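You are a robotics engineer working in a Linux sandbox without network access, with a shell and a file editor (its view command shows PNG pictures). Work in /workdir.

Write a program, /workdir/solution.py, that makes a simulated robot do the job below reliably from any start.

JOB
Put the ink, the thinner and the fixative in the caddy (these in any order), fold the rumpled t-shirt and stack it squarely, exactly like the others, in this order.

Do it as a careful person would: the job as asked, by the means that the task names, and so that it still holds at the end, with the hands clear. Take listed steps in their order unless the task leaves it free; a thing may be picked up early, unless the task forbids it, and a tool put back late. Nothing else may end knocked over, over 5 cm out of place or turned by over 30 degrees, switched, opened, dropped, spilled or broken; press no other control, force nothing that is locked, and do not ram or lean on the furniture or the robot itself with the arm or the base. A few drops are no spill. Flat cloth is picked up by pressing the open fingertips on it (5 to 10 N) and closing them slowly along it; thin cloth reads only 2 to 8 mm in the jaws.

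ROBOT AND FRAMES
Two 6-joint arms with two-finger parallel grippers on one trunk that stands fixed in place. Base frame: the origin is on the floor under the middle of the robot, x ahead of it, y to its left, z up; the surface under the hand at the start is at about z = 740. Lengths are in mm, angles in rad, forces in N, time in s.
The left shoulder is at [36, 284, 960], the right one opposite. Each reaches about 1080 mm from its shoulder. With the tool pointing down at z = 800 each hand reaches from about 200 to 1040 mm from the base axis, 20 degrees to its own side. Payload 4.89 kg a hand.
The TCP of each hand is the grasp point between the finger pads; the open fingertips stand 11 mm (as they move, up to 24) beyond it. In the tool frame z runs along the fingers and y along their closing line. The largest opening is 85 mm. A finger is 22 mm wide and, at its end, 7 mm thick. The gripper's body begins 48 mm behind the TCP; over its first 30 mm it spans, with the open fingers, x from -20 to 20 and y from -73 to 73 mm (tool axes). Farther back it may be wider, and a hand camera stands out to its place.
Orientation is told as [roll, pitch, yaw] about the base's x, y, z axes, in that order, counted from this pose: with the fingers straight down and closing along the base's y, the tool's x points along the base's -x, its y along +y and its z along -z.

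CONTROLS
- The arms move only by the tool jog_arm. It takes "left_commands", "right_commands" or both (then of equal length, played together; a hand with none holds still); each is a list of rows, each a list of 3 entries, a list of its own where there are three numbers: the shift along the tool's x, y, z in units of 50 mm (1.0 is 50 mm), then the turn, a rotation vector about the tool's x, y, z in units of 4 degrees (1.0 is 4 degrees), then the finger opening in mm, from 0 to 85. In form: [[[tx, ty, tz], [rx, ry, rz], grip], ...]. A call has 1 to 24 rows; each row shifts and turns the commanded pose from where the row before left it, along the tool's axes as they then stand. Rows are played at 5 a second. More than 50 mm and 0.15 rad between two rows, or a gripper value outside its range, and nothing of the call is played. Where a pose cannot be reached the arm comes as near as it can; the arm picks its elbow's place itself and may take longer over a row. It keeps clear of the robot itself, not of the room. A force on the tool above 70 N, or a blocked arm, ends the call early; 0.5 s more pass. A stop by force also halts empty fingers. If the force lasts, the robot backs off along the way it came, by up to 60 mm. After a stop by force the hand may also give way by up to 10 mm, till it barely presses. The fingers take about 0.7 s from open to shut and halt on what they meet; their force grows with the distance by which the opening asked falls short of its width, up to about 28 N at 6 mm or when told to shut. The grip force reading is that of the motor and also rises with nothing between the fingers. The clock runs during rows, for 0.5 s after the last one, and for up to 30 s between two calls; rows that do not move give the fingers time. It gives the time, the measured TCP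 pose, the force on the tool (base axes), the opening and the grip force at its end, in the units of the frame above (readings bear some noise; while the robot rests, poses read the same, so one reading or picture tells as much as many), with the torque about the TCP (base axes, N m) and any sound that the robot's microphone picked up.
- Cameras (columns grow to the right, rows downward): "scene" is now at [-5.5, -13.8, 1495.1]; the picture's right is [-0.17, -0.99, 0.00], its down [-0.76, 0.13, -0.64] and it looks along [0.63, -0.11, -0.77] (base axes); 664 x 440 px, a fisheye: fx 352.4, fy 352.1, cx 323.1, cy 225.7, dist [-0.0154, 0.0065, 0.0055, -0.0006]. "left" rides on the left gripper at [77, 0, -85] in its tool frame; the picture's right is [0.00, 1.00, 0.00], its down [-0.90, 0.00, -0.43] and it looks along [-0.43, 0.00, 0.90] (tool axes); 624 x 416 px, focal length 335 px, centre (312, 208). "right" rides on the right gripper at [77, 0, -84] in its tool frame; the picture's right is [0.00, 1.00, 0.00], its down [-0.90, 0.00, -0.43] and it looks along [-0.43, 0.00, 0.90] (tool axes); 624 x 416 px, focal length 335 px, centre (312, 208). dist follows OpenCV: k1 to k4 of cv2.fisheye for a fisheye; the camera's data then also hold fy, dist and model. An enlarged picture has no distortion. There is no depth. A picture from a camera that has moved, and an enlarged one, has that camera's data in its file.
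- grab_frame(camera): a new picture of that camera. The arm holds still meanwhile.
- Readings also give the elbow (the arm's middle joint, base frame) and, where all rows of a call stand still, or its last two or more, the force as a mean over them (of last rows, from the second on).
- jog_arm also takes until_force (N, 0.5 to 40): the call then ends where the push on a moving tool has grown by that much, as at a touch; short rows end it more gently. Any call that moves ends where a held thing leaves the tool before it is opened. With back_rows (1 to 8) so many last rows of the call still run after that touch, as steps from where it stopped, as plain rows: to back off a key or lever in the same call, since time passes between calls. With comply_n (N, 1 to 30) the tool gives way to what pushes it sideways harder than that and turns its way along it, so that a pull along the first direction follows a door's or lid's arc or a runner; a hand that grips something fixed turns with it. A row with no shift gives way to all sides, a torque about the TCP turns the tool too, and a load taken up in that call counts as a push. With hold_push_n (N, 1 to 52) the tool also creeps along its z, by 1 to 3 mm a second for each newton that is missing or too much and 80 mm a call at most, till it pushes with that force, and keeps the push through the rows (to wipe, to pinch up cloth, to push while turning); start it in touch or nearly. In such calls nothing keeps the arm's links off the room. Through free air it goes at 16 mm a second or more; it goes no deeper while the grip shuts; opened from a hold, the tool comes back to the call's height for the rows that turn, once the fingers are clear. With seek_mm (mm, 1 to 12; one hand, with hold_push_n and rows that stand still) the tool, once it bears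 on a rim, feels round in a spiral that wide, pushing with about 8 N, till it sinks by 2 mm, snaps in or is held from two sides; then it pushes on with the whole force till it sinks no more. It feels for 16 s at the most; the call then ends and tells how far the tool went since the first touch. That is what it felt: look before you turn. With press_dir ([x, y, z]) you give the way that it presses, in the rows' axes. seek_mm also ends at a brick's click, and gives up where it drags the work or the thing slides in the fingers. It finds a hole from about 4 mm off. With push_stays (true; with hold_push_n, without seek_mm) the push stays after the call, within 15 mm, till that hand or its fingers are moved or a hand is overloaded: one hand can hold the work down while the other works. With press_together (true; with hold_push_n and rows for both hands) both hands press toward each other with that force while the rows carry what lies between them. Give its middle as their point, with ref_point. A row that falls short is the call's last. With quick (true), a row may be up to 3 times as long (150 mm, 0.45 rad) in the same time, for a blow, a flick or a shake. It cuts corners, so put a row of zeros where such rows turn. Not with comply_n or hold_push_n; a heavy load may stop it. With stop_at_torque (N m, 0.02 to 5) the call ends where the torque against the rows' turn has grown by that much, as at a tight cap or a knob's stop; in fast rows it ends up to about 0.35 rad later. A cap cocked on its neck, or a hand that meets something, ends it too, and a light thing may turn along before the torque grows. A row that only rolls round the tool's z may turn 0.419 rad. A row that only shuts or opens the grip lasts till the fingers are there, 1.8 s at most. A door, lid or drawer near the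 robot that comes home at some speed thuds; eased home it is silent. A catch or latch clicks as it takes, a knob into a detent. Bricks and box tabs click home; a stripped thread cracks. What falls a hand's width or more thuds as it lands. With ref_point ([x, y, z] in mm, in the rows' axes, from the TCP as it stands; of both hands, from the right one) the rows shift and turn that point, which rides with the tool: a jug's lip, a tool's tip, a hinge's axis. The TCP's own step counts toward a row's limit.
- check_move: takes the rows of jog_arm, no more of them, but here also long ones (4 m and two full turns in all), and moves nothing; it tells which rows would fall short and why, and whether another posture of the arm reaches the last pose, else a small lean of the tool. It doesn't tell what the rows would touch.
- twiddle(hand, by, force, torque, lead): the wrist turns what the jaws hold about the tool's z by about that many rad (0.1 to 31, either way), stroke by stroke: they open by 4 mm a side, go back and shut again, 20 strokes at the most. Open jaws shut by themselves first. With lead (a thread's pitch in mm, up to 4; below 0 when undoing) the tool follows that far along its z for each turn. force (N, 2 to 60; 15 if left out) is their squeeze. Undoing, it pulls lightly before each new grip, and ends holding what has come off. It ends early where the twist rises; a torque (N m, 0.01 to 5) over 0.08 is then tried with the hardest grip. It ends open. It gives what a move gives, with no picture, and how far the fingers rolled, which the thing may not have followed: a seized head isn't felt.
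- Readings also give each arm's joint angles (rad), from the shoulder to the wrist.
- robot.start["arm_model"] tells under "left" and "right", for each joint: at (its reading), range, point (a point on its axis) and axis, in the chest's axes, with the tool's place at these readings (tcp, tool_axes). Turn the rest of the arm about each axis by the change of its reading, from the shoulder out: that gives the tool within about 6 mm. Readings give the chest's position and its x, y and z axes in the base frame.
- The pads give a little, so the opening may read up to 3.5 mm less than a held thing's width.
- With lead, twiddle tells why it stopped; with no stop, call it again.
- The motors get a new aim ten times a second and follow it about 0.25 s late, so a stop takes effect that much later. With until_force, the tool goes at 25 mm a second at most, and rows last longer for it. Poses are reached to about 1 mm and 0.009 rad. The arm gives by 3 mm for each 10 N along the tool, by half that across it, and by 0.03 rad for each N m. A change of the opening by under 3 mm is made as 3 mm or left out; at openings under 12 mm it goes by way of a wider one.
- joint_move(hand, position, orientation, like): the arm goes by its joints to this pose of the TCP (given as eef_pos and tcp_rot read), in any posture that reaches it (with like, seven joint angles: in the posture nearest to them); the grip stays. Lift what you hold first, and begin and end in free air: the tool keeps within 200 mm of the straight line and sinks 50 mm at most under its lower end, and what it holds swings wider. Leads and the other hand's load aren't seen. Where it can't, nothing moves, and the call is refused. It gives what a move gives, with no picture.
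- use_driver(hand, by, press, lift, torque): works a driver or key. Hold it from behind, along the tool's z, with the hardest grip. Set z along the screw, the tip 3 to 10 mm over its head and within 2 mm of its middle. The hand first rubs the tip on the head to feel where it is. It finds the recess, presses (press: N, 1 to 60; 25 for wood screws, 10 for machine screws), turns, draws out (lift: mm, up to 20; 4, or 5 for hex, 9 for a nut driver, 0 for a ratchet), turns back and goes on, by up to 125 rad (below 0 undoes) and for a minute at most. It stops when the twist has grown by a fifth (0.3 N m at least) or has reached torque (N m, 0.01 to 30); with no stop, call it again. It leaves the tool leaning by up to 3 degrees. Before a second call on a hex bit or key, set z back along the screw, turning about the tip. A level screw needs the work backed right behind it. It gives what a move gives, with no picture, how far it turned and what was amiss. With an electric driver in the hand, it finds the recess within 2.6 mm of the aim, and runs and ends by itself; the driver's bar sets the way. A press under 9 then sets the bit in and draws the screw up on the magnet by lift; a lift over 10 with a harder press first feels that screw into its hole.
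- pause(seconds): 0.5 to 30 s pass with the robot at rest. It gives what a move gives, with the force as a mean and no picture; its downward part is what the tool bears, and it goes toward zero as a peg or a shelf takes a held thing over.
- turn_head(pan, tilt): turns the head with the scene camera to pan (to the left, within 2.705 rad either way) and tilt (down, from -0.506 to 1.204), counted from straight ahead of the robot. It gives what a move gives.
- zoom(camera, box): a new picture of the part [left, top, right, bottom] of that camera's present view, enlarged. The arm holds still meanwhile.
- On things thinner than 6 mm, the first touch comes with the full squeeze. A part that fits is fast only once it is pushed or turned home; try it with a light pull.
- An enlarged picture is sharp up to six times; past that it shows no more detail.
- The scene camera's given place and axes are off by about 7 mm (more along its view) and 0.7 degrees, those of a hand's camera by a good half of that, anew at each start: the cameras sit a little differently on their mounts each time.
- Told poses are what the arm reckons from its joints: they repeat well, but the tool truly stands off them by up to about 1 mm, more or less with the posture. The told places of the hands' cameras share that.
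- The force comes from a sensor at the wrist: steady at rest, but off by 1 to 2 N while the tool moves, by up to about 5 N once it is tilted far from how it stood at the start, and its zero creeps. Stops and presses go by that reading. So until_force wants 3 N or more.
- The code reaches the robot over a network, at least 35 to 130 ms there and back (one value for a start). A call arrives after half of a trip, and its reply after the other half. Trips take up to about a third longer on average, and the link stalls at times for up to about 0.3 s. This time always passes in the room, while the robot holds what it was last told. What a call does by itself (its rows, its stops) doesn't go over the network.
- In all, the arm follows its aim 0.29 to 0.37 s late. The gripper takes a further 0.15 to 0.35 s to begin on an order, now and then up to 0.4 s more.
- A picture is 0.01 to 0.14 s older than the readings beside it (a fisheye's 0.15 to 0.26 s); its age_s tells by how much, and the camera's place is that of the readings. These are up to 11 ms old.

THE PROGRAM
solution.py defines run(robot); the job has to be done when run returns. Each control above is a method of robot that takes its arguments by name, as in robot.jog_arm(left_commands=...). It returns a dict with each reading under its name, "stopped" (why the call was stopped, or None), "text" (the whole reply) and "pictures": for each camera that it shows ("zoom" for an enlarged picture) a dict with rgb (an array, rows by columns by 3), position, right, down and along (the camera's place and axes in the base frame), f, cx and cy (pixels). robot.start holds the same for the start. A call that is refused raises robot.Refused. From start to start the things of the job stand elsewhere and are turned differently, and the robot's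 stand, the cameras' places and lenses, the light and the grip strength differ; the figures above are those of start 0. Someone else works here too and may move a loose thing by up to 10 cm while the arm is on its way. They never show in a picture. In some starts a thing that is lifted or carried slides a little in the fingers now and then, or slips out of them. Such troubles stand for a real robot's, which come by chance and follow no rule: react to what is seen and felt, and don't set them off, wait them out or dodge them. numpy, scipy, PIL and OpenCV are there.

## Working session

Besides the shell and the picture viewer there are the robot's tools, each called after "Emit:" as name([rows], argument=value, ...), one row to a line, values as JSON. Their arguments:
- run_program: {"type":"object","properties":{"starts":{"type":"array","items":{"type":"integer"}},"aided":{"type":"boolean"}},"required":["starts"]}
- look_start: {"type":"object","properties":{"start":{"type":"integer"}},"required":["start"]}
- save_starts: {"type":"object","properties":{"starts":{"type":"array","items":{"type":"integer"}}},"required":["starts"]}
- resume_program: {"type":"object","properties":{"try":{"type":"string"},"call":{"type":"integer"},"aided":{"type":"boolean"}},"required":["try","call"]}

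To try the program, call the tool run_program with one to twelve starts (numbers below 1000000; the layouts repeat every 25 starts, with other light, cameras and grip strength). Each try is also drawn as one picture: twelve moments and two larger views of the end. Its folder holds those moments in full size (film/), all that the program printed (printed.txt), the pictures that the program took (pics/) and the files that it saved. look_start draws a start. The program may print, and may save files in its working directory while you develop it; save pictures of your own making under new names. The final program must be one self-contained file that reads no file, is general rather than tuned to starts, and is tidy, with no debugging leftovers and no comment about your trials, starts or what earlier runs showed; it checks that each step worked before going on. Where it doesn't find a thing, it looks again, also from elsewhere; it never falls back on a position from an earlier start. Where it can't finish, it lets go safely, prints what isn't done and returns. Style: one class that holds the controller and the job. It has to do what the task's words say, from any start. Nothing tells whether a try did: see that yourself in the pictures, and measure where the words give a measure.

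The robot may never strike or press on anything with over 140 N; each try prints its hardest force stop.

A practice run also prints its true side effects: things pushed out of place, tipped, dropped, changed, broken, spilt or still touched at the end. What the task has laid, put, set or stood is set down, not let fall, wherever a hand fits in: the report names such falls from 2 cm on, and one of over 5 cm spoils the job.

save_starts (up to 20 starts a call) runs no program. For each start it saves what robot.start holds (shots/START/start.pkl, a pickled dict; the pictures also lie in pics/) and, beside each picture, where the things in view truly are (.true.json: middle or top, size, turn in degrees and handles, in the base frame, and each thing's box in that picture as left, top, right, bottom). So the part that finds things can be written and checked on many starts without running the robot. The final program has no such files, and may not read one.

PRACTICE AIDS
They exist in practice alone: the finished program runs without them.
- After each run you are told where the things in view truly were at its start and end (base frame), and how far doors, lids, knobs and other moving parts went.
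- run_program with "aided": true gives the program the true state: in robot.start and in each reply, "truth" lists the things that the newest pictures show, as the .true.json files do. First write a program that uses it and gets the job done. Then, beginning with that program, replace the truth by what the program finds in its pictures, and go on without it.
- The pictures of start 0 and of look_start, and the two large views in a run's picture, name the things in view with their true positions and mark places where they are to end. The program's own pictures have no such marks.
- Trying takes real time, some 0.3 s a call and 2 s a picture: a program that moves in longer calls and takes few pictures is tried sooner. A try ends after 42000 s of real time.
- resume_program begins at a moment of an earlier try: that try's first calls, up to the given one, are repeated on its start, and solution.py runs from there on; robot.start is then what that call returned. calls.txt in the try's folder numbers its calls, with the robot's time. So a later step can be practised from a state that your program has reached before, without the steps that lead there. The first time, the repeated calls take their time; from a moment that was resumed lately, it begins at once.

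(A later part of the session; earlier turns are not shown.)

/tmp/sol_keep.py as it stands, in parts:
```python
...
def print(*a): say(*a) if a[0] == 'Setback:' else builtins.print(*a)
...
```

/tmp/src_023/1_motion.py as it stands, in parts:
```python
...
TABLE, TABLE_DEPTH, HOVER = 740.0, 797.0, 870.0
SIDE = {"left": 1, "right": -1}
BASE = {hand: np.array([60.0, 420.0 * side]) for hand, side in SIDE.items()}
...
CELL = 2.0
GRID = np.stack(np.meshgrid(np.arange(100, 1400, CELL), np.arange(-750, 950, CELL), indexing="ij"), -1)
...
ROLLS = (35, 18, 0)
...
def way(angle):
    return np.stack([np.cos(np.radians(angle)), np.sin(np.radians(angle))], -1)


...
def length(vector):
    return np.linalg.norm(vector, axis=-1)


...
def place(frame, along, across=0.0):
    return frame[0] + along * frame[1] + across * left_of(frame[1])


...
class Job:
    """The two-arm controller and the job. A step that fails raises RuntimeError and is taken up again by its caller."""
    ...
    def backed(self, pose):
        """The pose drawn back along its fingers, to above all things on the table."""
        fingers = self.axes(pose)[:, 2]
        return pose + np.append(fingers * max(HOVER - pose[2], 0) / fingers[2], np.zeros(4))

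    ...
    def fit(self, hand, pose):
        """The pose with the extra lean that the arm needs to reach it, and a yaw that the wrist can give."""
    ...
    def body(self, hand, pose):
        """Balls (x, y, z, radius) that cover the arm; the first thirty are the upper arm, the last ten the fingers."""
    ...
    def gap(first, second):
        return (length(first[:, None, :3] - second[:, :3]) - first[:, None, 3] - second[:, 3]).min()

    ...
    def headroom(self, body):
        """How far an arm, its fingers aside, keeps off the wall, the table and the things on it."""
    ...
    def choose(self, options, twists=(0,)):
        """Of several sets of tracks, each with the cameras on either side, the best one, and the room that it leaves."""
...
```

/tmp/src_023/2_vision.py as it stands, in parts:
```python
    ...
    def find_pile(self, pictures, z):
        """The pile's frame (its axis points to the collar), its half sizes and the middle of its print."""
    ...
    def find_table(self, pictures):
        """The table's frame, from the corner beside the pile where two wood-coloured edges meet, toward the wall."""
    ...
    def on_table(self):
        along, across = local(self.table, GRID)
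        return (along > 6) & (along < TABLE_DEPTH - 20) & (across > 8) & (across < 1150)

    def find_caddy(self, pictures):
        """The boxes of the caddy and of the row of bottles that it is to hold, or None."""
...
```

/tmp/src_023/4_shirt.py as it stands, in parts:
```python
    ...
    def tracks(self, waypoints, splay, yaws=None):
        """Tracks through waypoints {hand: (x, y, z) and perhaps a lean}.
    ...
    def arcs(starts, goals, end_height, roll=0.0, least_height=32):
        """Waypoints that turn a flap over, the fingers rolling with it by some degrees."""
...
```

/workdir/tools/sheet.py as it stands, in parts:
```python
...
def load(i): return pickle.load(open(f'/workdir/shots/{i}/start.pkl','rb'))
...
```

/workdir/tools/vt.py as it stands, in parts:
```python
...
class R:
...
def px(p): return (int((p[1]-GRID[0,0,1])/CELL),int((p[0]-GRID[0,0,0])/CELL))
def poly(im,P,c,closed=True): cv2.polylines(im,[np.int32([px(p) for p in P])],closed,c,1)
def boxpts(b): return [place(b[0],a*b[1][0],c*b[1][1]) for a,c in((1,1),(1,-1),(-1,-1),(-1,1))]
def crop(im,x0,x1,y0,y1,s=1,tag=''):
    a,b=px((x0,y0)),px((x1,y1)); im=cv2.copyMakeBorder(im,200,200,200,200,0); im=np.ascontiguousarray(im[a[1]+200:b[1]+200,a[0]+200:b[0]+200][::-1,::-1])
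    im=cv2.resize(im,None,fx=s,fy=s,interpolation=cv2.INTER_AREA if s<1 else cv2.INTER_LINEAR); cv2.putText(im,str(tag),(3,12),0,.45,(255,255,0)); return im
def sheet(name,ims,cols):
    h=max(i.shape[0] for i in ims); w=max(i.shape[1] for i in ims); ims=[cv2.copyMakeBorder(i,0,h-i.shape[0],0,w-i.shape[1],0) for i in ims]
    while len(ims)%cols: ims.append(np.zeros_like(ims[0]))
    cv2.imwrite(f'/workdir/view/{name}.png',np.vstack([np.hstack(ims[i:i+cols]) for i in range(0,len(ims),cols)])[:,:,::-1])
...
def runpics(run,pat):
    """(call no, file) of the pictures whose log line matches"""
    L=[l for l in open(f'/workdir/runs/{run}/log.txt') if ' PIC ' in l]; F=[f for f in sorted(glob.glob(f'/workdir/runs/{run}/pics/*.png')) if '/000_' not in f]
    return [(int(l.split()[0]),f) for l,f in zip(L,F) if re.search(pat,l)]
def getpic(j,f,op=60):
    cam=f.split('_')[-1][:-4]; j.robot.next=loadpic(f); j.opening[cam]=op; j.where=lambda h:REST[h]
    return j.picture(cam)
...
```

```bash
cd /workdir && cat tools/vt.py; cat tools/maps.py; cat src/2_vision.py
```

```text
"""offline harness: builds Job from src and feeds it stored pictures"""
import sys,glob,json,time,numpy as np,cv2
sys.path.insert(0,'/workdir/tools'); from cam import load,loadpic
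np.set_printoptions(suppress=True,precision=1,linewidth=200)
exec(''.join(open(f).read() for f in sorted(glob.glob('/workdir/src/[0-9]*.py'))))
class R:
    class Refused(Exception): pass
    def __init__(s,start): s.start=start; s.next=None
    def grab_frame(s,camera): return {'pictures':{camera:s.next or s.start['pictures'][camera]}}
def truth(i):
    T=json.load(open(f'/workdir/shots/{i}/pics/000_scene.true.json'))['things']; d={}
    for o in sorted([o for o in T if 'centre' in o],key=lambda o:o['centre'][2]): d[o['name']]=o
    return d
def px(p): return (int((p[1]-GRID[0,0,1])/CELL),int((p[0]-GRID[0,0,0])/CELL))
def poly(im,P,c,closed=True): cv2.polylines(im,[np.int32([px(p) for p in P])],closed,c,1)
def boxpts(b): return [place(b[0],a*b[1][0],c*b[1][1]) for a,c in((1,1),(1,-1),(-1,-1),(-1,1))]
def crop(im,x0,x1,y0,y1,s=1,tag=''):
    a,b=px((x0,y0)),px((x1,y1)); im=cv2.copyMakeBorder(im,200,200,200,200,0); im=np.ascontiguousarray(im[a[1]+200:b[1]+200,a[0]+200:b[0]+200][::-1,::-1])
    im=cv2.resize(im,None,fx=s,fy=s,interpolation=cv2.INTER_AREA if s<1 else cv2.INTER_LINEAR); cv2.putText(im,str(tag),(3,12),0,.45,(255,255,0)); return im
def sheet(name,ims,cols):
    h=max(i.shape[0] for i in ims); w=max(i.shape[1] for i in ims); ims=[cv2.copyMakeBorder(i,0,h-i.shape[0],0,w-i.shape[1],0) for i in ims]
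    while len(ims)%cols: ims.append(np.zeros_like(ims[0]))
    cv2.imwrite(f'/workdir/view/{name}.png',np.vstack([np.hstack(ims[i:i+cols]) for i in range(0,len(ims),cols)])[:,:,::-1])
u8=lambda v:np.ascontiguousarray(np.uint8(np.clip(v,0,255)))
import re
def runpics(run,pat):
    """(call no, file) of the pictures whose log line matches"""
    L=[l for l in open(f'/workdir/runs/{run}/log.txt') if ' PIC ' in l]; F=[f for f in sorted(glob.glob(f'/workdir/runs/{run}/pics/*.png')) if '/000_' not in f]
    return [(int(l.split()[0]),f) for l,f in zip(L,F) if re.search(pat,l)]
def getpic(j,f,op=60):
    cam=f.split('_')[-1][:-4]; j.robot.next=loadpic(f); j.opening[cam]=op; j.where=lambda h:REST[h]
    return j.picture(cam)
def setup(run):
    st=int(run.split('start')[1]); j=Job(R(load(st%25))); p=[getpic(j,runpics(run,'overview')[0][1])]; pile=j.find_pile(p,TABLE+35)
    j.boxes['pile']=pile[0],pile[1]+8,TABLE+45; j.find_table(p); j.boxes.update(j.find_caddy(p)); j.table0=j.table
    L=looks(run,'pile')
    if L:
        P=[getpic(j,f) for f in L[0][1]]; j.pile=pile=j.find_pile(P,777); j.boxes['pile']=pile[0],pile[1]+8,TABLE+45; j.find_table(P)
    C=runpics(run,'measure_caddy')[-2:]; c=C and j.find_caddy([getpic(j,f) for n,f in C])
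    if c: j.boxes.update(c)
    return j,truth(st%25)
def looks(run,what='cloth'):
    """[(call no, files)] of the hand-camera picture groups that find_cloth (or find_pile) got"""
    F=[f for f in sorted(glob.glob(f'/workdir/runs/{run}/pics/*.png')) if '/000_' not in f]; k=0; cur=[]; out=[]; n=0
    for l in open(f'/workdir/runs/{run}/log.txt'):
        if ' PIC ' in l:
            if 'survey' in l: cur.append(F[k]); n=int(l.split()[0])
            else: cur=[]
            k+=1
        elif l.startswith('   '):
            if l.startswith('   '+what+' ') and cur: out.append((n,cur))
            cur=[]
    return out
import sys,pickle
src=open('/workdir/tools/sim.py').read().split('for i in [int(a)')[0]; exec(src)
ims=[]
for i in map(int,sys.argv[2:]):
    f=F(i); j=Job(f); j.table=f.tab; j.boxes={'pile':(f.pile,np.array([114,99.]),785),'caddy':(f.cad,np.array([81,39.]),780),'bottles':(f.cad,np.array([74,22.]),820)}
    log=[]; oc=j.choose
    def ch(o,*t):
        r=oc(o,*t); log.append(r); return r
    j.choose=ch; t0=time.process_time(); fp=j.fold_place(); n=len(log)//6; t1=time.process_time()
    def win(fr,n,along):
        best=min([log[k:k+n] for k in range(0,len(log),n)],key=lambda g:length((g[0][0]['left'][-1][:2]+g[0][0]['right'][-1][:2])/2-place(fr,along))+abs(wrap(bearing(g[0][0]['left'][-1][:2]-g[0][0]['right'][-1][:2])-90-bearing(fr[1]))))
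        return ' '.join('%d/%d'%(r,max(length(j.fit(h,p)[3:5]) for h in t for p in t[h] if p[2]<900)) for t,r in best)
    w=win(fp,6,428); room=j.room_at(put(fp,FLAT)).min(); log.clear(); sp=j.sleeves_place(); w2=win(sp,2,0)
    print(i,'fold',fp[0].round(),round(bearing(fp[1])),'n',n,round(t1-t0,1),'s',w,'tab',round(room),'| slv',sp[0].round(),round(bearing(sp[1])),len(log)//2,w2,round(j.room_at(put(sp,SLV)).min()),flush=True)
    im=np.zeros(GRID.shape[:2]+(3,),np.uint8); im[j.on_table()]=70
    for h,c in (('left',(255,120,120)),('right',(120,255,120))):
        for r in (760,960): cv2.circle(im,px(BASE[h]),int(r/CELL),c,1)
    for P,c in ((boxpts(j.boxes['pile']),(255,255,255)),(boxpts(j.boxes['caddy']),(80,120,255)),(f.cloth,(160,160,160))): cv2.fillPoly(im,[np.int32([px(p) for p in P])],c)
    cv2.polylines(im,[np.int32([px(p) for p in put(fp,FLAT)])],True,(255,255,0),3); cv2.polylines(im,[np.int32([px(p) for p in put(sp,SLV)])],True,(255,0,255),3)
    ims.append(crop(im,100,1250,-620,750,0.5,f'{i} {w} | {w2}'))
pickle.dump(ims,open(f'/tmp/maps{sys.argv[1]}.pkl','wb'))
    # ---------------------------------------------------------------- seeing

    @staticmethod
    def project(picture, points):
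        """Columns and rows at which points show in a picture, and their depth."""
        rays = np.asarray(points, np.float32) - np.float32(picture["position"])
        x, y, depth = (rays @ np.float32(picture[axis]) for axis in ("right", "down", "along"))
        if picture.get("model") == "fisheye":
            off_axis = np.maximum(np.hypot(x, y), 1e-3)
            angle = np.arctan2(off_axis, depth)
            scale = angle * np.polyval([*picture["dist"][::-1], 1], angle ** 2) / off_axis
        else:
            scale = 1 / np.maximum(depth, 1)
        columns = picture["cx"] + picture["f"] * x * scale
        rows = picture["cy"] + picture.get("fy", picture["f"]) * y * scale
        return np.float32(columns), np.float32(rows), depth

    def picture(self, camera):
        """A new picture, white-balanced, with a mask of where no arm or held thing is in the way."""
        picture = dict(self.robot.grab_frame(camera=camera)["pictures"][camera])
        free = np.ones(picture["rgb"].shape[:2], np.uint8)
        if camera in SIDE:
            free[185 if self.opening[camera] == 0 else 232:] = 0
        for hand in SIDE.keys() - {camera}:
            balls = self.body(hand, self.where(hand))[30:]
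            for column, row, depth, radius in zip(*self.project(picture, balls[:, :3]), balls[:, 3]):
                if depth > 100:
                    cv2.circle(free, (int(column), int(row)), int(picture["f"] * (radius + 12) / depth), 0, -1)
        rgb = np.float32(picture["rgb"])
        samples = rgb[free > 0][::5] + 1
        picture["rgb"] = rgb / np.median(samples / samples.mean(1, keepdims=True), axis=0)
        picture["free"] = free
        return picture

    def top_view(self, pictures, z, without=()):
        """The plane at height z on GRID: in each cell the darkest sight of it, which sheds glare and parallax."""
        view, seen = np.zeros(GRID.shape[:2] + (3,), np.float32), np.zeros(GRID.shape[:2], bool)
        for picture in pictures:
            free = picture["free"].copy()
            for frame, (half_length, half_width), top in (self.boxes[name] for name in without):
                corners = [[*place(frame, a * (half_length + 8), b * (half_width + 8)), height]
                           for a in (-1, 1) for b in (-1, 1) for height in (TABLE, top)]
                columns, rows, depth = self.project(picture, corners)
                if depth.min() > 20:
                    cv2.fillConvexPoly(free, cv2.convexHull(np.int32(np.stack([columns, rows], 1))), 0)
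            columns, rows, _ = self.project(picture, np.dstack([GRID, np.full(seen.shape, z)]))
            rgb = cv2.remap(picture["rgb"], columns, rows, cv2.INTER_LINEAR, borderMode=cv2.BORDER_REPLICATE)
            shown = cv2.remap(free, columns, rows, cv2.INTER_NEAREST) > 0
            taken = shown & (~seen | (rgb.max(2) < view.max(2)))
            view[taken] = rgb[taken]
            seen |= shown
        return view, seen

    def overview(self, pan=-0.05):
        """A picture from the head, with the arms drawn back."""
        self.travel({})
        self.state = self.robot.turn_head(pan=pan, tilt=0.9)
        return [self.picture("scene")]

    def survey(self, centre, height, offsets, hand=None):
        """Pictures from a hand's camera at a height over the table, at offsets across the arm's direction."""
        hand = hand or min(SIDE, key=lambda hand: length(centre - BASE[hand]))
        outward = unit(centre - BASE[hand])
        across = -SIDE[hand] * left_of(outward)
        centre = BASE[hand] + outward * np.clip(length(centre - BASE[hand]), 330, 940)
        opening = 60 if self.opening[hand] else 0
        pictures = []
        for offset in offsets:
            pose = self.pose(centre + across * (offset + 77), TABLE + height - 109, bearing(across), opening)
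            pose[:2] -= max(50 - self.wall_room(self.body(hand, self.fit(hand, pose))), 0) * self.table[1]
            self.travel({hand: pose})
            pictures.append(self.picture(hand))
        return pictures

    @staticmethod
    def coloured(view, hues, saturation=0.55):
        hue, purity, value = cv2.split(cv2.cvtColor(cv2.GaussianBlur(view, (0, 0), 0.7), cv2.COLOR_RGB2HSV))
        return ((hue - hues[0]) % 360 <= hues[1] - hues[0]) & (purity > saturation) & (purity * value > 18)

    @staticmethod
    def patches(mask, least_area, join=0):
        """The mask's connected parts, largest first; parts closer than join count as one."""
        size = int(join / CELL) + 1
        labels, count = ndimage.label(cv2.dilate(np.uint8(mask), np.ones((size, size))))
        areas = np.bincount(labels[mask], minlength=count + 1) * CELL ** 2
        return [mask & (labels == label) for label in np.argsort(-areas) if areas[label] >= least_area]

    @staticmethod
    def rectangle(points):
        """Centre and long axis, and half sizes, of the smallest rectangle around the points."""
        centre, sizes, angle = cv2.minAreaRect(np.float32(points))
        return (np.array(centre), way(angle + 90 * (sizes[1] > sizes[0]))), np.sort(sizes)[::-1] / 2

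    @staticmethod
    def morph(mask, operation, size):
        disc = cv2.getStructuringElement(cv2.MORPH_ELLIPSE, (int(size / CELL) | 1,) * 2)
        return cv2.morphologyEx(np.uint8(mask), operation, disc) > 0

    def white(self, view, seen):
        """Where white cloth shows in one picture: what is parted from the smooth table by an edge, and is lighter."""
        def filled(image, known):
            return image[tuple(ndimage.distance_transform_edt(~known, return_distances=False, return_indices=True))]

        value = np.log(cv2.GaussianBlur(filled(view.max(2), seen), (0, 0), 0.7) + 8)
        soft = cv2.GaussianBlur(value, (0, 0), 0.9)
        smooth = cv2.morphologyEx(soft - cv2.GaussianBlur(soft, (0, 0), 3), cv2.MORPH_GRADIENT, np.ones((5, 5))) < 0.06
        parts = self.patches(self.morph(seen & smooth, cv2.MORPH_OPEN, 10), 3000)
        if not parts:
            return seen
        contrasts = []
        for part in parts:
            ring = seen & self.morph(part, cv2.MORPH_DILATE, 50) & ~self.morph(part, cv2.MORPH_DILATE, 24)
            contrasts.append(np.percentile((soft - filled(soft, part))[ring], [25, 75]) if ring.any() else (0, 0))
        darker, lighter = np.transpose(contrasts)
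        bare = np.any(np.array(parts)[(lighter >= min(0.25, lighter.max())) | (darker > -0.08)], axis=0)
        lift = value - cv2.GaussianBlur(filled(soft, bare), (0, 0), 6)
        seeds = np.int32(bare)
        seeds[~self.morph(bare, cv2.MORPH_DILATE, 18) & (lift > 0.1) & ~self.coloured(view, (0, 360), 0.2)] = 2
        grey = np.uint8(np.clip((value - 3) * 98, 0, 255))
        mask = self.morph(seen & (cv2.watershed(cv2.merge([grey] * 3), seeds) != 1), cv2.MORPH_OPEN, 12)
        return ndimage.binary_fill_holes(self.morph(mask, cv2.MORPH_CLOSE, 16))

    def find_print(self, view, seen):
        """The frame of a shirt's print, a sunset over a sea: its axis points to the collar."""
        sky, sea = (seen & self.coloured(view, hues, 0.3) for hues in (SKY_HUES, SEA_HUES))
        both = np.minimum(*(cv2.blur(np.float32(part), (55, 55)) for part in (sky, sea))) * (55 * CELL) ** 2
        if both.max() < 1300:
            return None
        centre = GRID[both > 0.9 * both.max()].mean(0)
        near = length(GRID - centre) < 85
        sky, sea = (GRID[self.patches(part & near, 0, join=6)[0]] for part in (sky, sea))
        return (sky.mean(0) + sea.mean(0)) / 2, unit(sky.mean(0) - sea.mean(0))

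    def find_pile(self, pictures, z):
        """The pile's frame (its axis points to the collar), its half sizes and the middle of its print."""
        view, seen = self.top_view(pictures, z)
        motif = self.find_print(view, seen)
        if motif is None:
            return None
        value, distance = cv2.GaussianBlur(view.max(2), (0, 0), 0.8), length(GRID - motif[0])
        cloth, around = (np.median(value[seen & (distance > a) & (distance < b)]) for a, b in ((60, 85), (150, 220)))
        white = seen & (distance < 260) & ((value > 0.4 * cloth + 0.6 * around) | (distance < 70))
        white = cv2.morphologyEx(np.uint8(ndimage.binary_fill_holes(white)), cv2.MORPH_OPEN, np.ones((5, 5))) > 0
        points = next((GRID[part] for part in self.patches(white, 20000) if part[distance < 10].any()), None)
        if points is None:
            return None
        axis = self.rectangle(points)[0][1]
        axis = way(bearing(motif[1]) + wrap(bearing(axis) - bearing(motif[1]), 90))
        low, high = np.percentile(local((motif[0], axis), points), [0.5, 99.5], axis=1)
        return (place((motif[0], axis), *(low + high) / 2), axis), (high - low) / 2, motif[0]

    def collar_offset(self, before, now):
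        """How far the collar of a shirt on the pile lies beyond and to the left of the collar under it.

        The prints of both are matched in two pictures from the head. None if the hands hide most of the upper one.
        """
        def tints(view):
            return view / (view.sum(-1, keepdims=True) + 40)

        def misfit(move):
            along, across = local(shifted(pile, *move), points)
            rows, columns = np.float32((place(pile, along[:, None], across[:, None]) - GRID[0, 0]) / CELL).T
            return length(cv2.remap(under, columns[None], rows[None], cv2.INTER_LINEAR) - upper).mean()

        pile = self.pile[0]
        under = tints(self.top_view([before], TABLE + 41)[0])
        view = self.top_view([dict(now, free=np.ones_like(now["free"]))], TABLE + 65)[0]
        shown = self.coloured(view, (215, 425), 0.35) & (view.max(2) > 70) & (self.off_box(self.boxes["pile"], GRID) < 0)
        points, upper = GRID[shown], tints(view[shown])
        if len(points) * CELL ** 2 < 3600:
            return None
        match = optimize.minimize(misfit, (15, 0, 0), method="Powell")
        along, across, turn = match.x
        return (along - 15, across + 100 * np.sin(np.radians(turn))) if match.fun < 0.06 else None

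    @staticmethod
    def profile(image, frame, stations, lanes):
        """An image on GRID, read at stations along a frame (rows) and lanes across it (columns)."""
        points = place(frame, stations[:, None, None], lanes[:, None])
        return ndimage.map_coordinates(image, np.moveaxis((points - GRID[0, 0]) / CELL, -1, 0), order=1)

    def find_table(self, pictures):
        """The table's frame, from the corner beside the pile where two wood-coloured edges meet, toward the wall."""
        view, seen = self.top_view(pictures, TABLE)
        warmth = (view[..., 0] - view[..., 2]) / (view.max(2) + 10) * seen
        (centre, axis), half, _ = self.boxes["pile"]

        def edge(inward, turns, inset, lanes):
            stations = np.arange(-inset - 170, -inset + 15, CELL)
            frames = [(centre, way(bearing(inward) + turn)) for turn in turns]
            lines = np.array([self.profile(warmth, frame, stations, lanes).mean(1) for frame in frames])
            lines -= ndimage.median_filter(lines, (1, 15))
            turn, station = np.unravel_index(lines.argmax(), lines.shape)
            return frames[turn][1], stations[station]

        back, front = edge(axis, np.arange(-20, 20.1, 0.5), half[0], np.arange(-50, 500, 5.0))
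        leftward, right = edge(left_of(back), np.arange(-3, 3.1, 0.25), half[1], np.arange(-600, 100, 5.0))
        self.table = centre + front * back + right * leftward, -left_of(leftward)

    def on_table(self):
        along, across = local(self.table, GRID)
        return (along > 6) & (along < TABLE_DEPTH - 20) & (across > 8) & (across < 1150)

    def find_caddy(self, pictures):
        """The boxes of the caddy and of the row of bottles that it is to hold, or None."""
        view, seen = self.top_view(pictures, TABLE + 30)
        blue = self.morph(seen & self.on_table() & self.coloured(view, CADDY_HUES, 0.38), cv2.MORPH_OPEN, 4)
        for part in self.patches(blue, 1200, join=40):
            frame, half = self.rectangle(GRID[part])
            if 62 < half[0] < 110 and 25 < half[1] < 70:
                return {"caddy": (frame, np.array([81.0, 39.0]), TABLE + 40),
                        "bottles": (frame, np.array([74.0, 22.0]), TABLE + 80)}
        return None

    def find_bottles(self, pictures, stowed=False):
        """For each bottle outside the caddy, or in it: its frame (toward the cap, if it lies) and its half length."""
        view, seen = self.top_view(pictures, TABLE + 38)
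        free = seen & self.on_table() & (self.off_box(self.boxes["pile"], GRID) > -25)
        glaring = (cv2.blur(view.max(2), (3, 3)) > 220) & (self.off_box(self.boxes["caddy"], GRID) > 10)
        found = {}
        for name, hues in BOTTLE_HUES.items():
            tinted = self.coloured(view, hues, 0.36) | glaring & self.coloured(view, (hues[0] - 14, hues[1]), 0.24)
            specks, _ = ndimage.label(free & tinted, np.ones((3, 3)))
            sizes = np.bincount(specks.ravel()) * CELL ** 2
            vivid, shapes = self.coloured(view, hues, 0.5), []
            for part in self.patches((specks > 0) & (sizes[specks] > 40), 100, join=24):
                (centre, axis), half = self.rectangle(GRID[part])
                inside = self.off_box(self.boxes["caddy"], centre) < -4
                if 7 < half[1] < 26 and half[0] < 50 and vivid[part].sum() > 3 and inside == stowed:
                    shapes.append(((centre, axis if (GRID[part].mean(0) - centre) @ axis > 0 else -axis), half[0]))
            if shapes:
                found[name] = min(shapes, key=lambda shape: length(shape[0][0] - self.boxes["caddy"][0][0]))
        return found

    def find_cloth(self, pictures, z):
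        """Takes the largest white thing beside the pile for the shirt; tells whether all of it was in sight."""
        votes, sights = np.zeros((2,) + GRID.shape[:2], int)
        for picture in pictures:
            view, seen = self.top_view([picture], z, without=self.boxes)
            seen &= self.on_table()
            if seen.any():
                window = ndimage.find_objects(np.uint8(seen))[0]
                votes[window] += seen[window] & self.white(view[window], seen[window])
                sights += seen
        parts = self.patches(self.morph(ndimage.binary_fill_holes(2 * votes > sights), cv2.MORPH_OPEN, 8), 5000)
        if not parts:
            self.cloth_centre = None
            return False
        self.take_cloth(parts[0])
        view, seen = self.top_view(pictures, z)
        inside = self.morph(parts[0], cv2.MORPH_ERODE, 10)
        self.face_up = (inside & self.coloured(view, SEA_HUES, 0.35)).sum() * CELL ** 2 > 600
        return (self.morph(parts[0], cv2.MORPH_DILATE, 10) & ~seen).sum() < 20

    def take_cloth(self, mask):
        contour = max(cv2.findContours(np.uint8(mask), cv2.RETR_EXTERNAL, cv2.CHAIN_APPROX_NONE)[0], key=len)[:, 0]
        self.outline = GRID[contour[:, 1], contour[:, 0]]
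        self.cloth = GRID[mask]
        self.cloth_tree = cKDTree(self.cloth)
        self.cloth_centre = self.cloth.mean(0)

    def on_cloth(self, points):
        return self.cloth_tree.query(points, distance_upper_bound=CELL)[0] < CELL
```

```bash
cd /workdir && cat > /tmp/hem2.py <<'E'
exec(open('/workdir/tools/vt.py').read())
def setup2(run):
    st=int(run.split('start')[1]); j=Job(R(load(st%25)))
    p=[getpic(j,runpics(run,'overview')[0][1])]; pile=j.find_pile(p,TABLE+35)
    j.boxes['pile']=pile[0],pile[1]+8,TABLE+45; j.find_table(p); j.boxes.update(j.find_caddy(p))
    P=[getpic(j,f) for n,f in runpics(run,'measure_pile')[:2]]
    j.pile=pile=j.find_pile(P,777); j.boxes['pile']=pile[0],pile[1]+8,TABLE+45; j.find_table(P)
    del j.where
    return j
if __name__=='__main__':
  ims=[]
  for run,fr in (('023_start327',(np.array([612.,170]),way(-10.))),('023_start352',(np.array([640.,288]),way(-25.))),('023_start346',(np.array([585.,105]),way(-8.)))):
    j=setup2(run); print(run,j.table,j.boxes)
    corners=np.array([[438,63],[432,-63.]])
    def why(o):
        t,room=j.choose([o]); F={h:[j.fit(h,p) for p in t[h]] for h in t}; B={h:[j.body(h,p) for p in [j.backed(F[h][0]),*F[h],j.backed(F[h][-1])]] for h in t}
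        return round(room),'gap',[round(j.gap(a,b)) for a,b in zip(*B.values())],'head',[min(round(j.headroom(b)) for b in B[h]) for h in t],'lean',[round(max(length(p[3:5]) for p in F[h])) for h in t],'yaw',[(round(t[h][0][5]),round(t[h][-1][5])) for h in t]
    st,ln=corners.T; starts={h:place(fr,*c) for h,c in zip(SIDE,corners)}; goals={h:place(fr,46,c[1]) for h,c in zip(SIDE,corners)}
    for sp in (14,22,30):
        for roll in ROLLS: print(' ',sp,roll,*why(j.tracks(j.arcs(starts,goals,29,roll),sp)))
    im=np.zeros(GRID.shape[:2]+(3,),np.uint8); im[j.on_table()]=70
    for h,c in (('left',(255,120,120)),('right',(120,255,120))):
        for r in (760,860,960): cv2.circle(im,px(BASE[h]),int(r/CELL),c,1)
    for P,c in ((boxpts(j.boxes['pile']),(255,255,255)),(boxpts(j.boxes['caddy']),(80,120,255))): cv2.fillPoly(im,[np.int32([px(p) for p in P])],c)
    poly(im,[place(fr,a,b) for a,b in ((0,88),(445,88),(445,-88),(0,-88))],(255,255,0))
    ims.append(crop(im,100,1350,-720,850,0.75,run))
  sheet('a',ims,3)
E
python3 /tmp/hem2.py
```

```text
023_start327 (array([280.5,   1.1]), array([ 0.7, -0.7])) {'pile': ((array([511.4,  35.1]), array([ 0.7, -0.7])), array([110.1,  98.6]), 785.0), 'caddy': ((array([ 727.3, -187.5]), array([0.7, 0.7])), array([81., 39.]), 780.0), 'bottles': ((array([ 727.3, -187.5]), array([0.7, 0.7])), array([74., 22.]), 820.0)}
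  14 35 -14 gap [207, 80, 89, 62, 49, 50, 60, 64, 118] head [34, -14] lean [38, 46] yaw [(-43, -160), (37, 120)]
  14 18 -14 gap [207, 80, 90, 66, 50, 53, 64, 64, 114] head [34, -14] lean [31, 46] yaw [(-43, -160), (37, 120)]
  14 0 -14 gap [207, 80, 91, 69, 50, 54, 67, 63, 113] head [34, -14] lean [31, 46] yaw [(-43, -160), (37, 120)]
  22 35 -23 gap [269, 103, 103, 93, 88, 87, 91, 97, 185] head [24, -23] lean [41, 49] yaw [(-53, -150), (42, 115)]
  22 18 -23 gap [269, 103, 103, 97, 89, 91, 97, 97, 179] head [24, -23] lean [35, 49] yaw [(-53, -150), (42, 115)]
  22 0 -23 gap [269, 103, 103, 100, 90, 93, 101, 95, 177] head [24, -23] lean [35, 49] yaw [(-53, -150), (42, 115)]
  30 35 -35 gap [348, 105, 105, 104, 104, 104, 103, 103, 231] head [9, -35] lean [46, 57] yaw [(-58, -145), (47, 110)]
  30 18 -35 gap [348, 105, 105, 104, 104, 104, 104, 104, 221] head [9, -35] lean [41, 57] yaw [(-58, -145), (47, 110)]
  30 0 -35 gap [348, 105, 105, 104, 104, 104, 104, 104, 221] head [9, -35] lean [41, 57] yaw [(-58, -145), (47, 110)]
023_start352 (array([280.7,   6.7]), array([ 0.7, -0.7])) {'pile': ((array([514.2,  36.5]), array([ 0.7, -0.7])), array([112.4,  98.2]), 785.0), 'caddy': ((array([ 708., -183.]), array([0.7, 0.7])), array([81., 39.]), 780.0), 'bottles': ((array([ 708., -183.]), array([0.7, 0.7])), array([74., 22.]), 820.0)}
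  14 35 17 gap [167, 72, 58, 31, 18, 17, 19, 24, 71] head [29, 24] lean [38, 39] yaw [(-38, -35), (-143, -90)]
  14 18 19 gap [167, 72, 59, 34, 19, 19, 22, 28, 72] head [29, 24] lean [33, 39] yaw [(-38, -35), (-143, -90)]
  14 0 19 gap [167, 72, 61, 38, 19, 19, 23, 30, 74] head [29, 24] lean [33, 39] yaw [(-38, -35), (-143, -90)]
  22 35 20 gap [217, 93, 77, 53, 51, 48, 46, 46, 128] head [20, 21] lean [41, 41] yaw [(-48, -45), (-133, -100)]
  22 18 20 gap [217, 93, 78, 56, 52, 50, 50, 51, 128] head [20, 21] lean [37, 40] yaw [(-48, -45), (-133, -100)]
  22 0 20 gap [217, 93, 79, 60, 52, 52, 53, 54, 131] head [20, 21] lean [37, 40] yaw [(-48, -45), (-133, -100)]
  30 35 15 gap [263, 93, 85, 85, 84, 80, 77, 76, 151] head [41, 15] lean [46, 46] yaw [(127, 130), (-128, -105)]
  30 18 15 gap [263, 93, 85, 85, 85, 84, 83, 82, 195] head [41, 15] lean [42, 43] yaw [(127, 130), (-128, -105)]
  30 0 15 gap [263, 93, 85, 84, 86, 86, 86, 87, 199] head [41, 15] lean [42, 43] yaw [(127, 130), (-128, -105)]
023_start346 (array([282.6, -72.4]), array([ 0.7, -0.7])) {'pile': ((array([488.4, -84.4]), array([ 0.7, -0.7])), array([116.1,  95.7]), 785.0), 'caddy': ((array([ 655.5, -291.2]), array([0.3, 1. ])), array([81., 39.]), 780.0), 'bottles': ((array([ 655.5, -291.2]), array([0.3, 1. ])), array([74., 22.]), 820.0)}
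  14 35 14 gap [173, 81, 75, 53, 49, 49, 55, 66, 120] head [41, 14] lean [38, 38] yaw [(-51, -148), (49, 112)]
  14 18 33 gap [173, 81, 76, 53, 50, 51, 59, 71, 121] head [41, 33] lean [28, 30] yaw [(-51, -148), (49, 112)]
  14 0 37 gap [173, 81, 78, 56, 50, 53, 61, 72, 123] head [41, 37] lean [28, 30] yaw [(-51, -148), (49, 112)]
  22 35 8 gap [234, 103, 102, 92, 88, 86, 87, 92, 180] head [31, 8] lean [41, 41] yaw [(-61, -138), (59, 102)]
  22 18 27 gap [234, 103, 102, 92, 89, 90, 93, 100, 181] head [31, 27] lean [32, 33] yaw [(-61, -138), (59, 102)]
  22 0 29 gap [234, 103, 102, 92, 90, 91, 96, 101, 183] head [31, 29] lean [32, 33] yaw [(-61, -138), (59, 102)]
  30 35 3 gap [283, 105, 104, 104, 104, 104, 103, 103, 231] head [15, 3] lean [46, 46] yaw [(-66, -133), (64, 97)]
  30 18 21 gap [260, 82, 63, 51, 47, 47, 51, 60, 174] head [44, 21] lean [38, 38] yaw [(114, 47), (-116, -83)]
  30 0 35 gap [260, 82, 65, 50, 48, 50, 57, 67, 182] head [44, 35] lean [38, 38] yaw [(114, 47), (-116, -83)]
```

View /workdir/view/a.png

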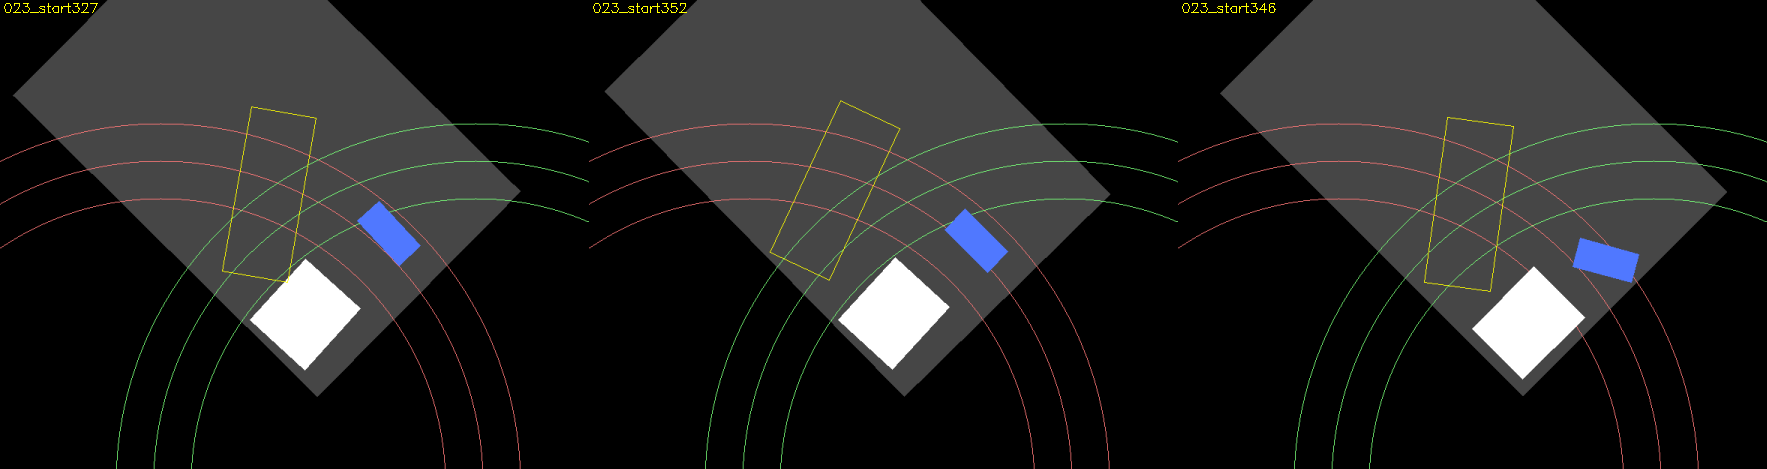

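```bash
cd /workdir && cat tools/looks.py; cat /tmp/first.py
```

```text
"""looks.py PRE OUT scale first last STARTS: every look at the shirt in the fold place's frame, with the grips that follow (dev logs)"""
import sys,re; exec(open('/workdir/tools/nolog.py').read())
def logged(run):
    F=[f for f in sorted(glob.glob(f'/workdir/runs/{run}/pics/*.png')) if '/000_' not in f]; G=[]; fp=None; prev=None
    for l in open(f'/workdir/runs/{run}/log.txt'):
        m=re.match(r'(\d+) t=([\d.]+) (\S+) PIC (\d+) (\w+)',l)
        if m:
            if not(G and prev==m[3] and int(m[1])-G[-1]['n']<=2): G.append(dict(tag=m[3],f=[],marks=[],text=l))
            G[-1]['f'].append(F[int(m[4])-1]); G[-1].update(n=int(m[1]),t=float(m[2]),text=l if '{' in l else G[-1]['text']); prev=m[3]
        elif l.startswith('   fold_place'): v=[float(x) for x in re.findall(r'-?[\d.]+',l)]; fp=np.array(v[:2]),unit(np.array(v[2:4]))
        elif l.startswith('   room'):
            A=[[float(x) for x in a.split(',')] for a in re.findall(r'array\(\[([^\]]*)\]',l)]; g=[g for g in G if 'look_at_shirt' in g['tag']]
            if g: g[-1]['marks']+=[(np.array(a[:2]),np.array(b[:2]),a[5]) for a,b in zip(A[::2],A[1::2])]
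    return G,fp
def rect(j,P,fr,a0,a1,b,z,s):
    A,B=np.arange(a1,a0,-s),np.arange(b,-b,-s); Q=place(fr,A[:,None,None],B[None,:,None]); Q=np.dstack([Q,np.full(Q.shape[:2],z)]); im=np.zeros(Q.shape,np.float32); best=np.full(Q.shape[:2],1e9)
    for p in P:
        c,r,_=j.project(p,Q); ok=cv2.remap(p['free'],c,r,cv2.INTER_NEAREST)>0; d=np.where(ok,length(Q[...,:2]-p['position'][:2]),1e9); t=d<best; im[t]=cv2.remap(np.float32(p['rgb']),c,r,cv2.INTER_CUBIC)[t]; best=np.minimum(best,d)
    return u8(im*215/np.percentile(im,95)),lambda p:(int((b-local(fr,p)[1])/s),int((a1-local(fr,p)[0])/s))
if __name__=='__main__':
    pre,out,s,k0,k1=sys.argv[1:6]; s=float(s); rows=[]
    for st in sys.argv[6:]:
        run=f'{pre}_start{st}'; j=Job(R(load(int(st)%25))); G,fp=logged(run); row=[]
        L=[g for g in G if 'look_at_shirt/survey' in g['tag']]; i=max(i for i,g in enumerate(L) if g['tag'].startswith('flatten'))
        for g in L[max(i+int(k0),0):i+int(k1)]:
            im,px_=rect(j,[getpic(j,f) for f in g['f']],fp,-50,490,270,748,s)
            for a,b,yaw in g['marks']:
                cv2.line(im,px_(a+18*left_of(way(yaw))),px_(a-18*left_of(way(yaw))),(255,0,0),1); cv2.circle(im,px_(b),3,(0,0,255),-1)
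            cv2.putText(im,'%s %d'%(st,g['t']),(3,12),0,.45,(255,255,0)); row.append(im)
        rows.append(row)
    n=max(map(len,rows))
    if n<=2: sheet(out,sum(rows,[]),int(1900/rows[0][0].shape[1])//n*n)
    else: sheet(out,sum([r+[r[0]*0]*(n-len(r)) for r in rows],[]),n)
import sys; A_=sys.argv; __name__='x'; exec(open('/workdir/tools/looks.py').read()); ims=[]
for st in A_[3:]:
    run=f'{A_[1]}_start{st}'; j=Job(R(load(int(st)%25))); G,fp=logged(run)
    L=[g for g in G if 'look_at_shirt/survey' in g['tag'] and g['tag'].startswith('flatten')]; k=[i for i,g in enumerate(L) if len(g['marks'])==2][0]
    for g,h,s in ((L[k],150,.8),(L[k+1],281,1.5)):
        if not g['marks']: continue
        a,b=g['marks'][0][0],g['marks'][1][0]; ax=-left_of(unit(a-b)); fr=((a+b)/2+(0 if h==150 else 170)*ax,ax)
        im,px_=rect(j,[getpic(j,f) for f in g['f']],fr,-h,h,h,748,s); im=cv2.resize(im,(375,375))
        for a,b,yaw in g['marks']: cv2.line(im,px_(a+18*left_of(way(yaw))),px_(a-18*left_of(way(yaw))),(255,0,0),1)
        cv2.putText(im,'%s %d'%(st,g['t']),(3,12),0,.45,(255,255,0)); ims.append(im)
sheet(A_[2],ims,4)
```

```bash
cd /workdir && sed -i 's/i=max(i for i,g in enumerate(L) if g\[.tag.\].startswith(.flatten.))/i=[i for i,g in enumerate(L[:-1]) if g["tag"].startswith("flatten") and L[i+1]["tag"].startswith("fold_sides")][int(os.environ.get("K",0))]/; s/^import sys,re; exec/import sys,re,os; exec/' tools/looks.py && python3 tools/looks.py 023 a 1.7 -1 5 327 352 346 371 && python3 tools/looks.py 023 b 1.7 -1 5 348 355 330 311
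```

```text
(no output)
```

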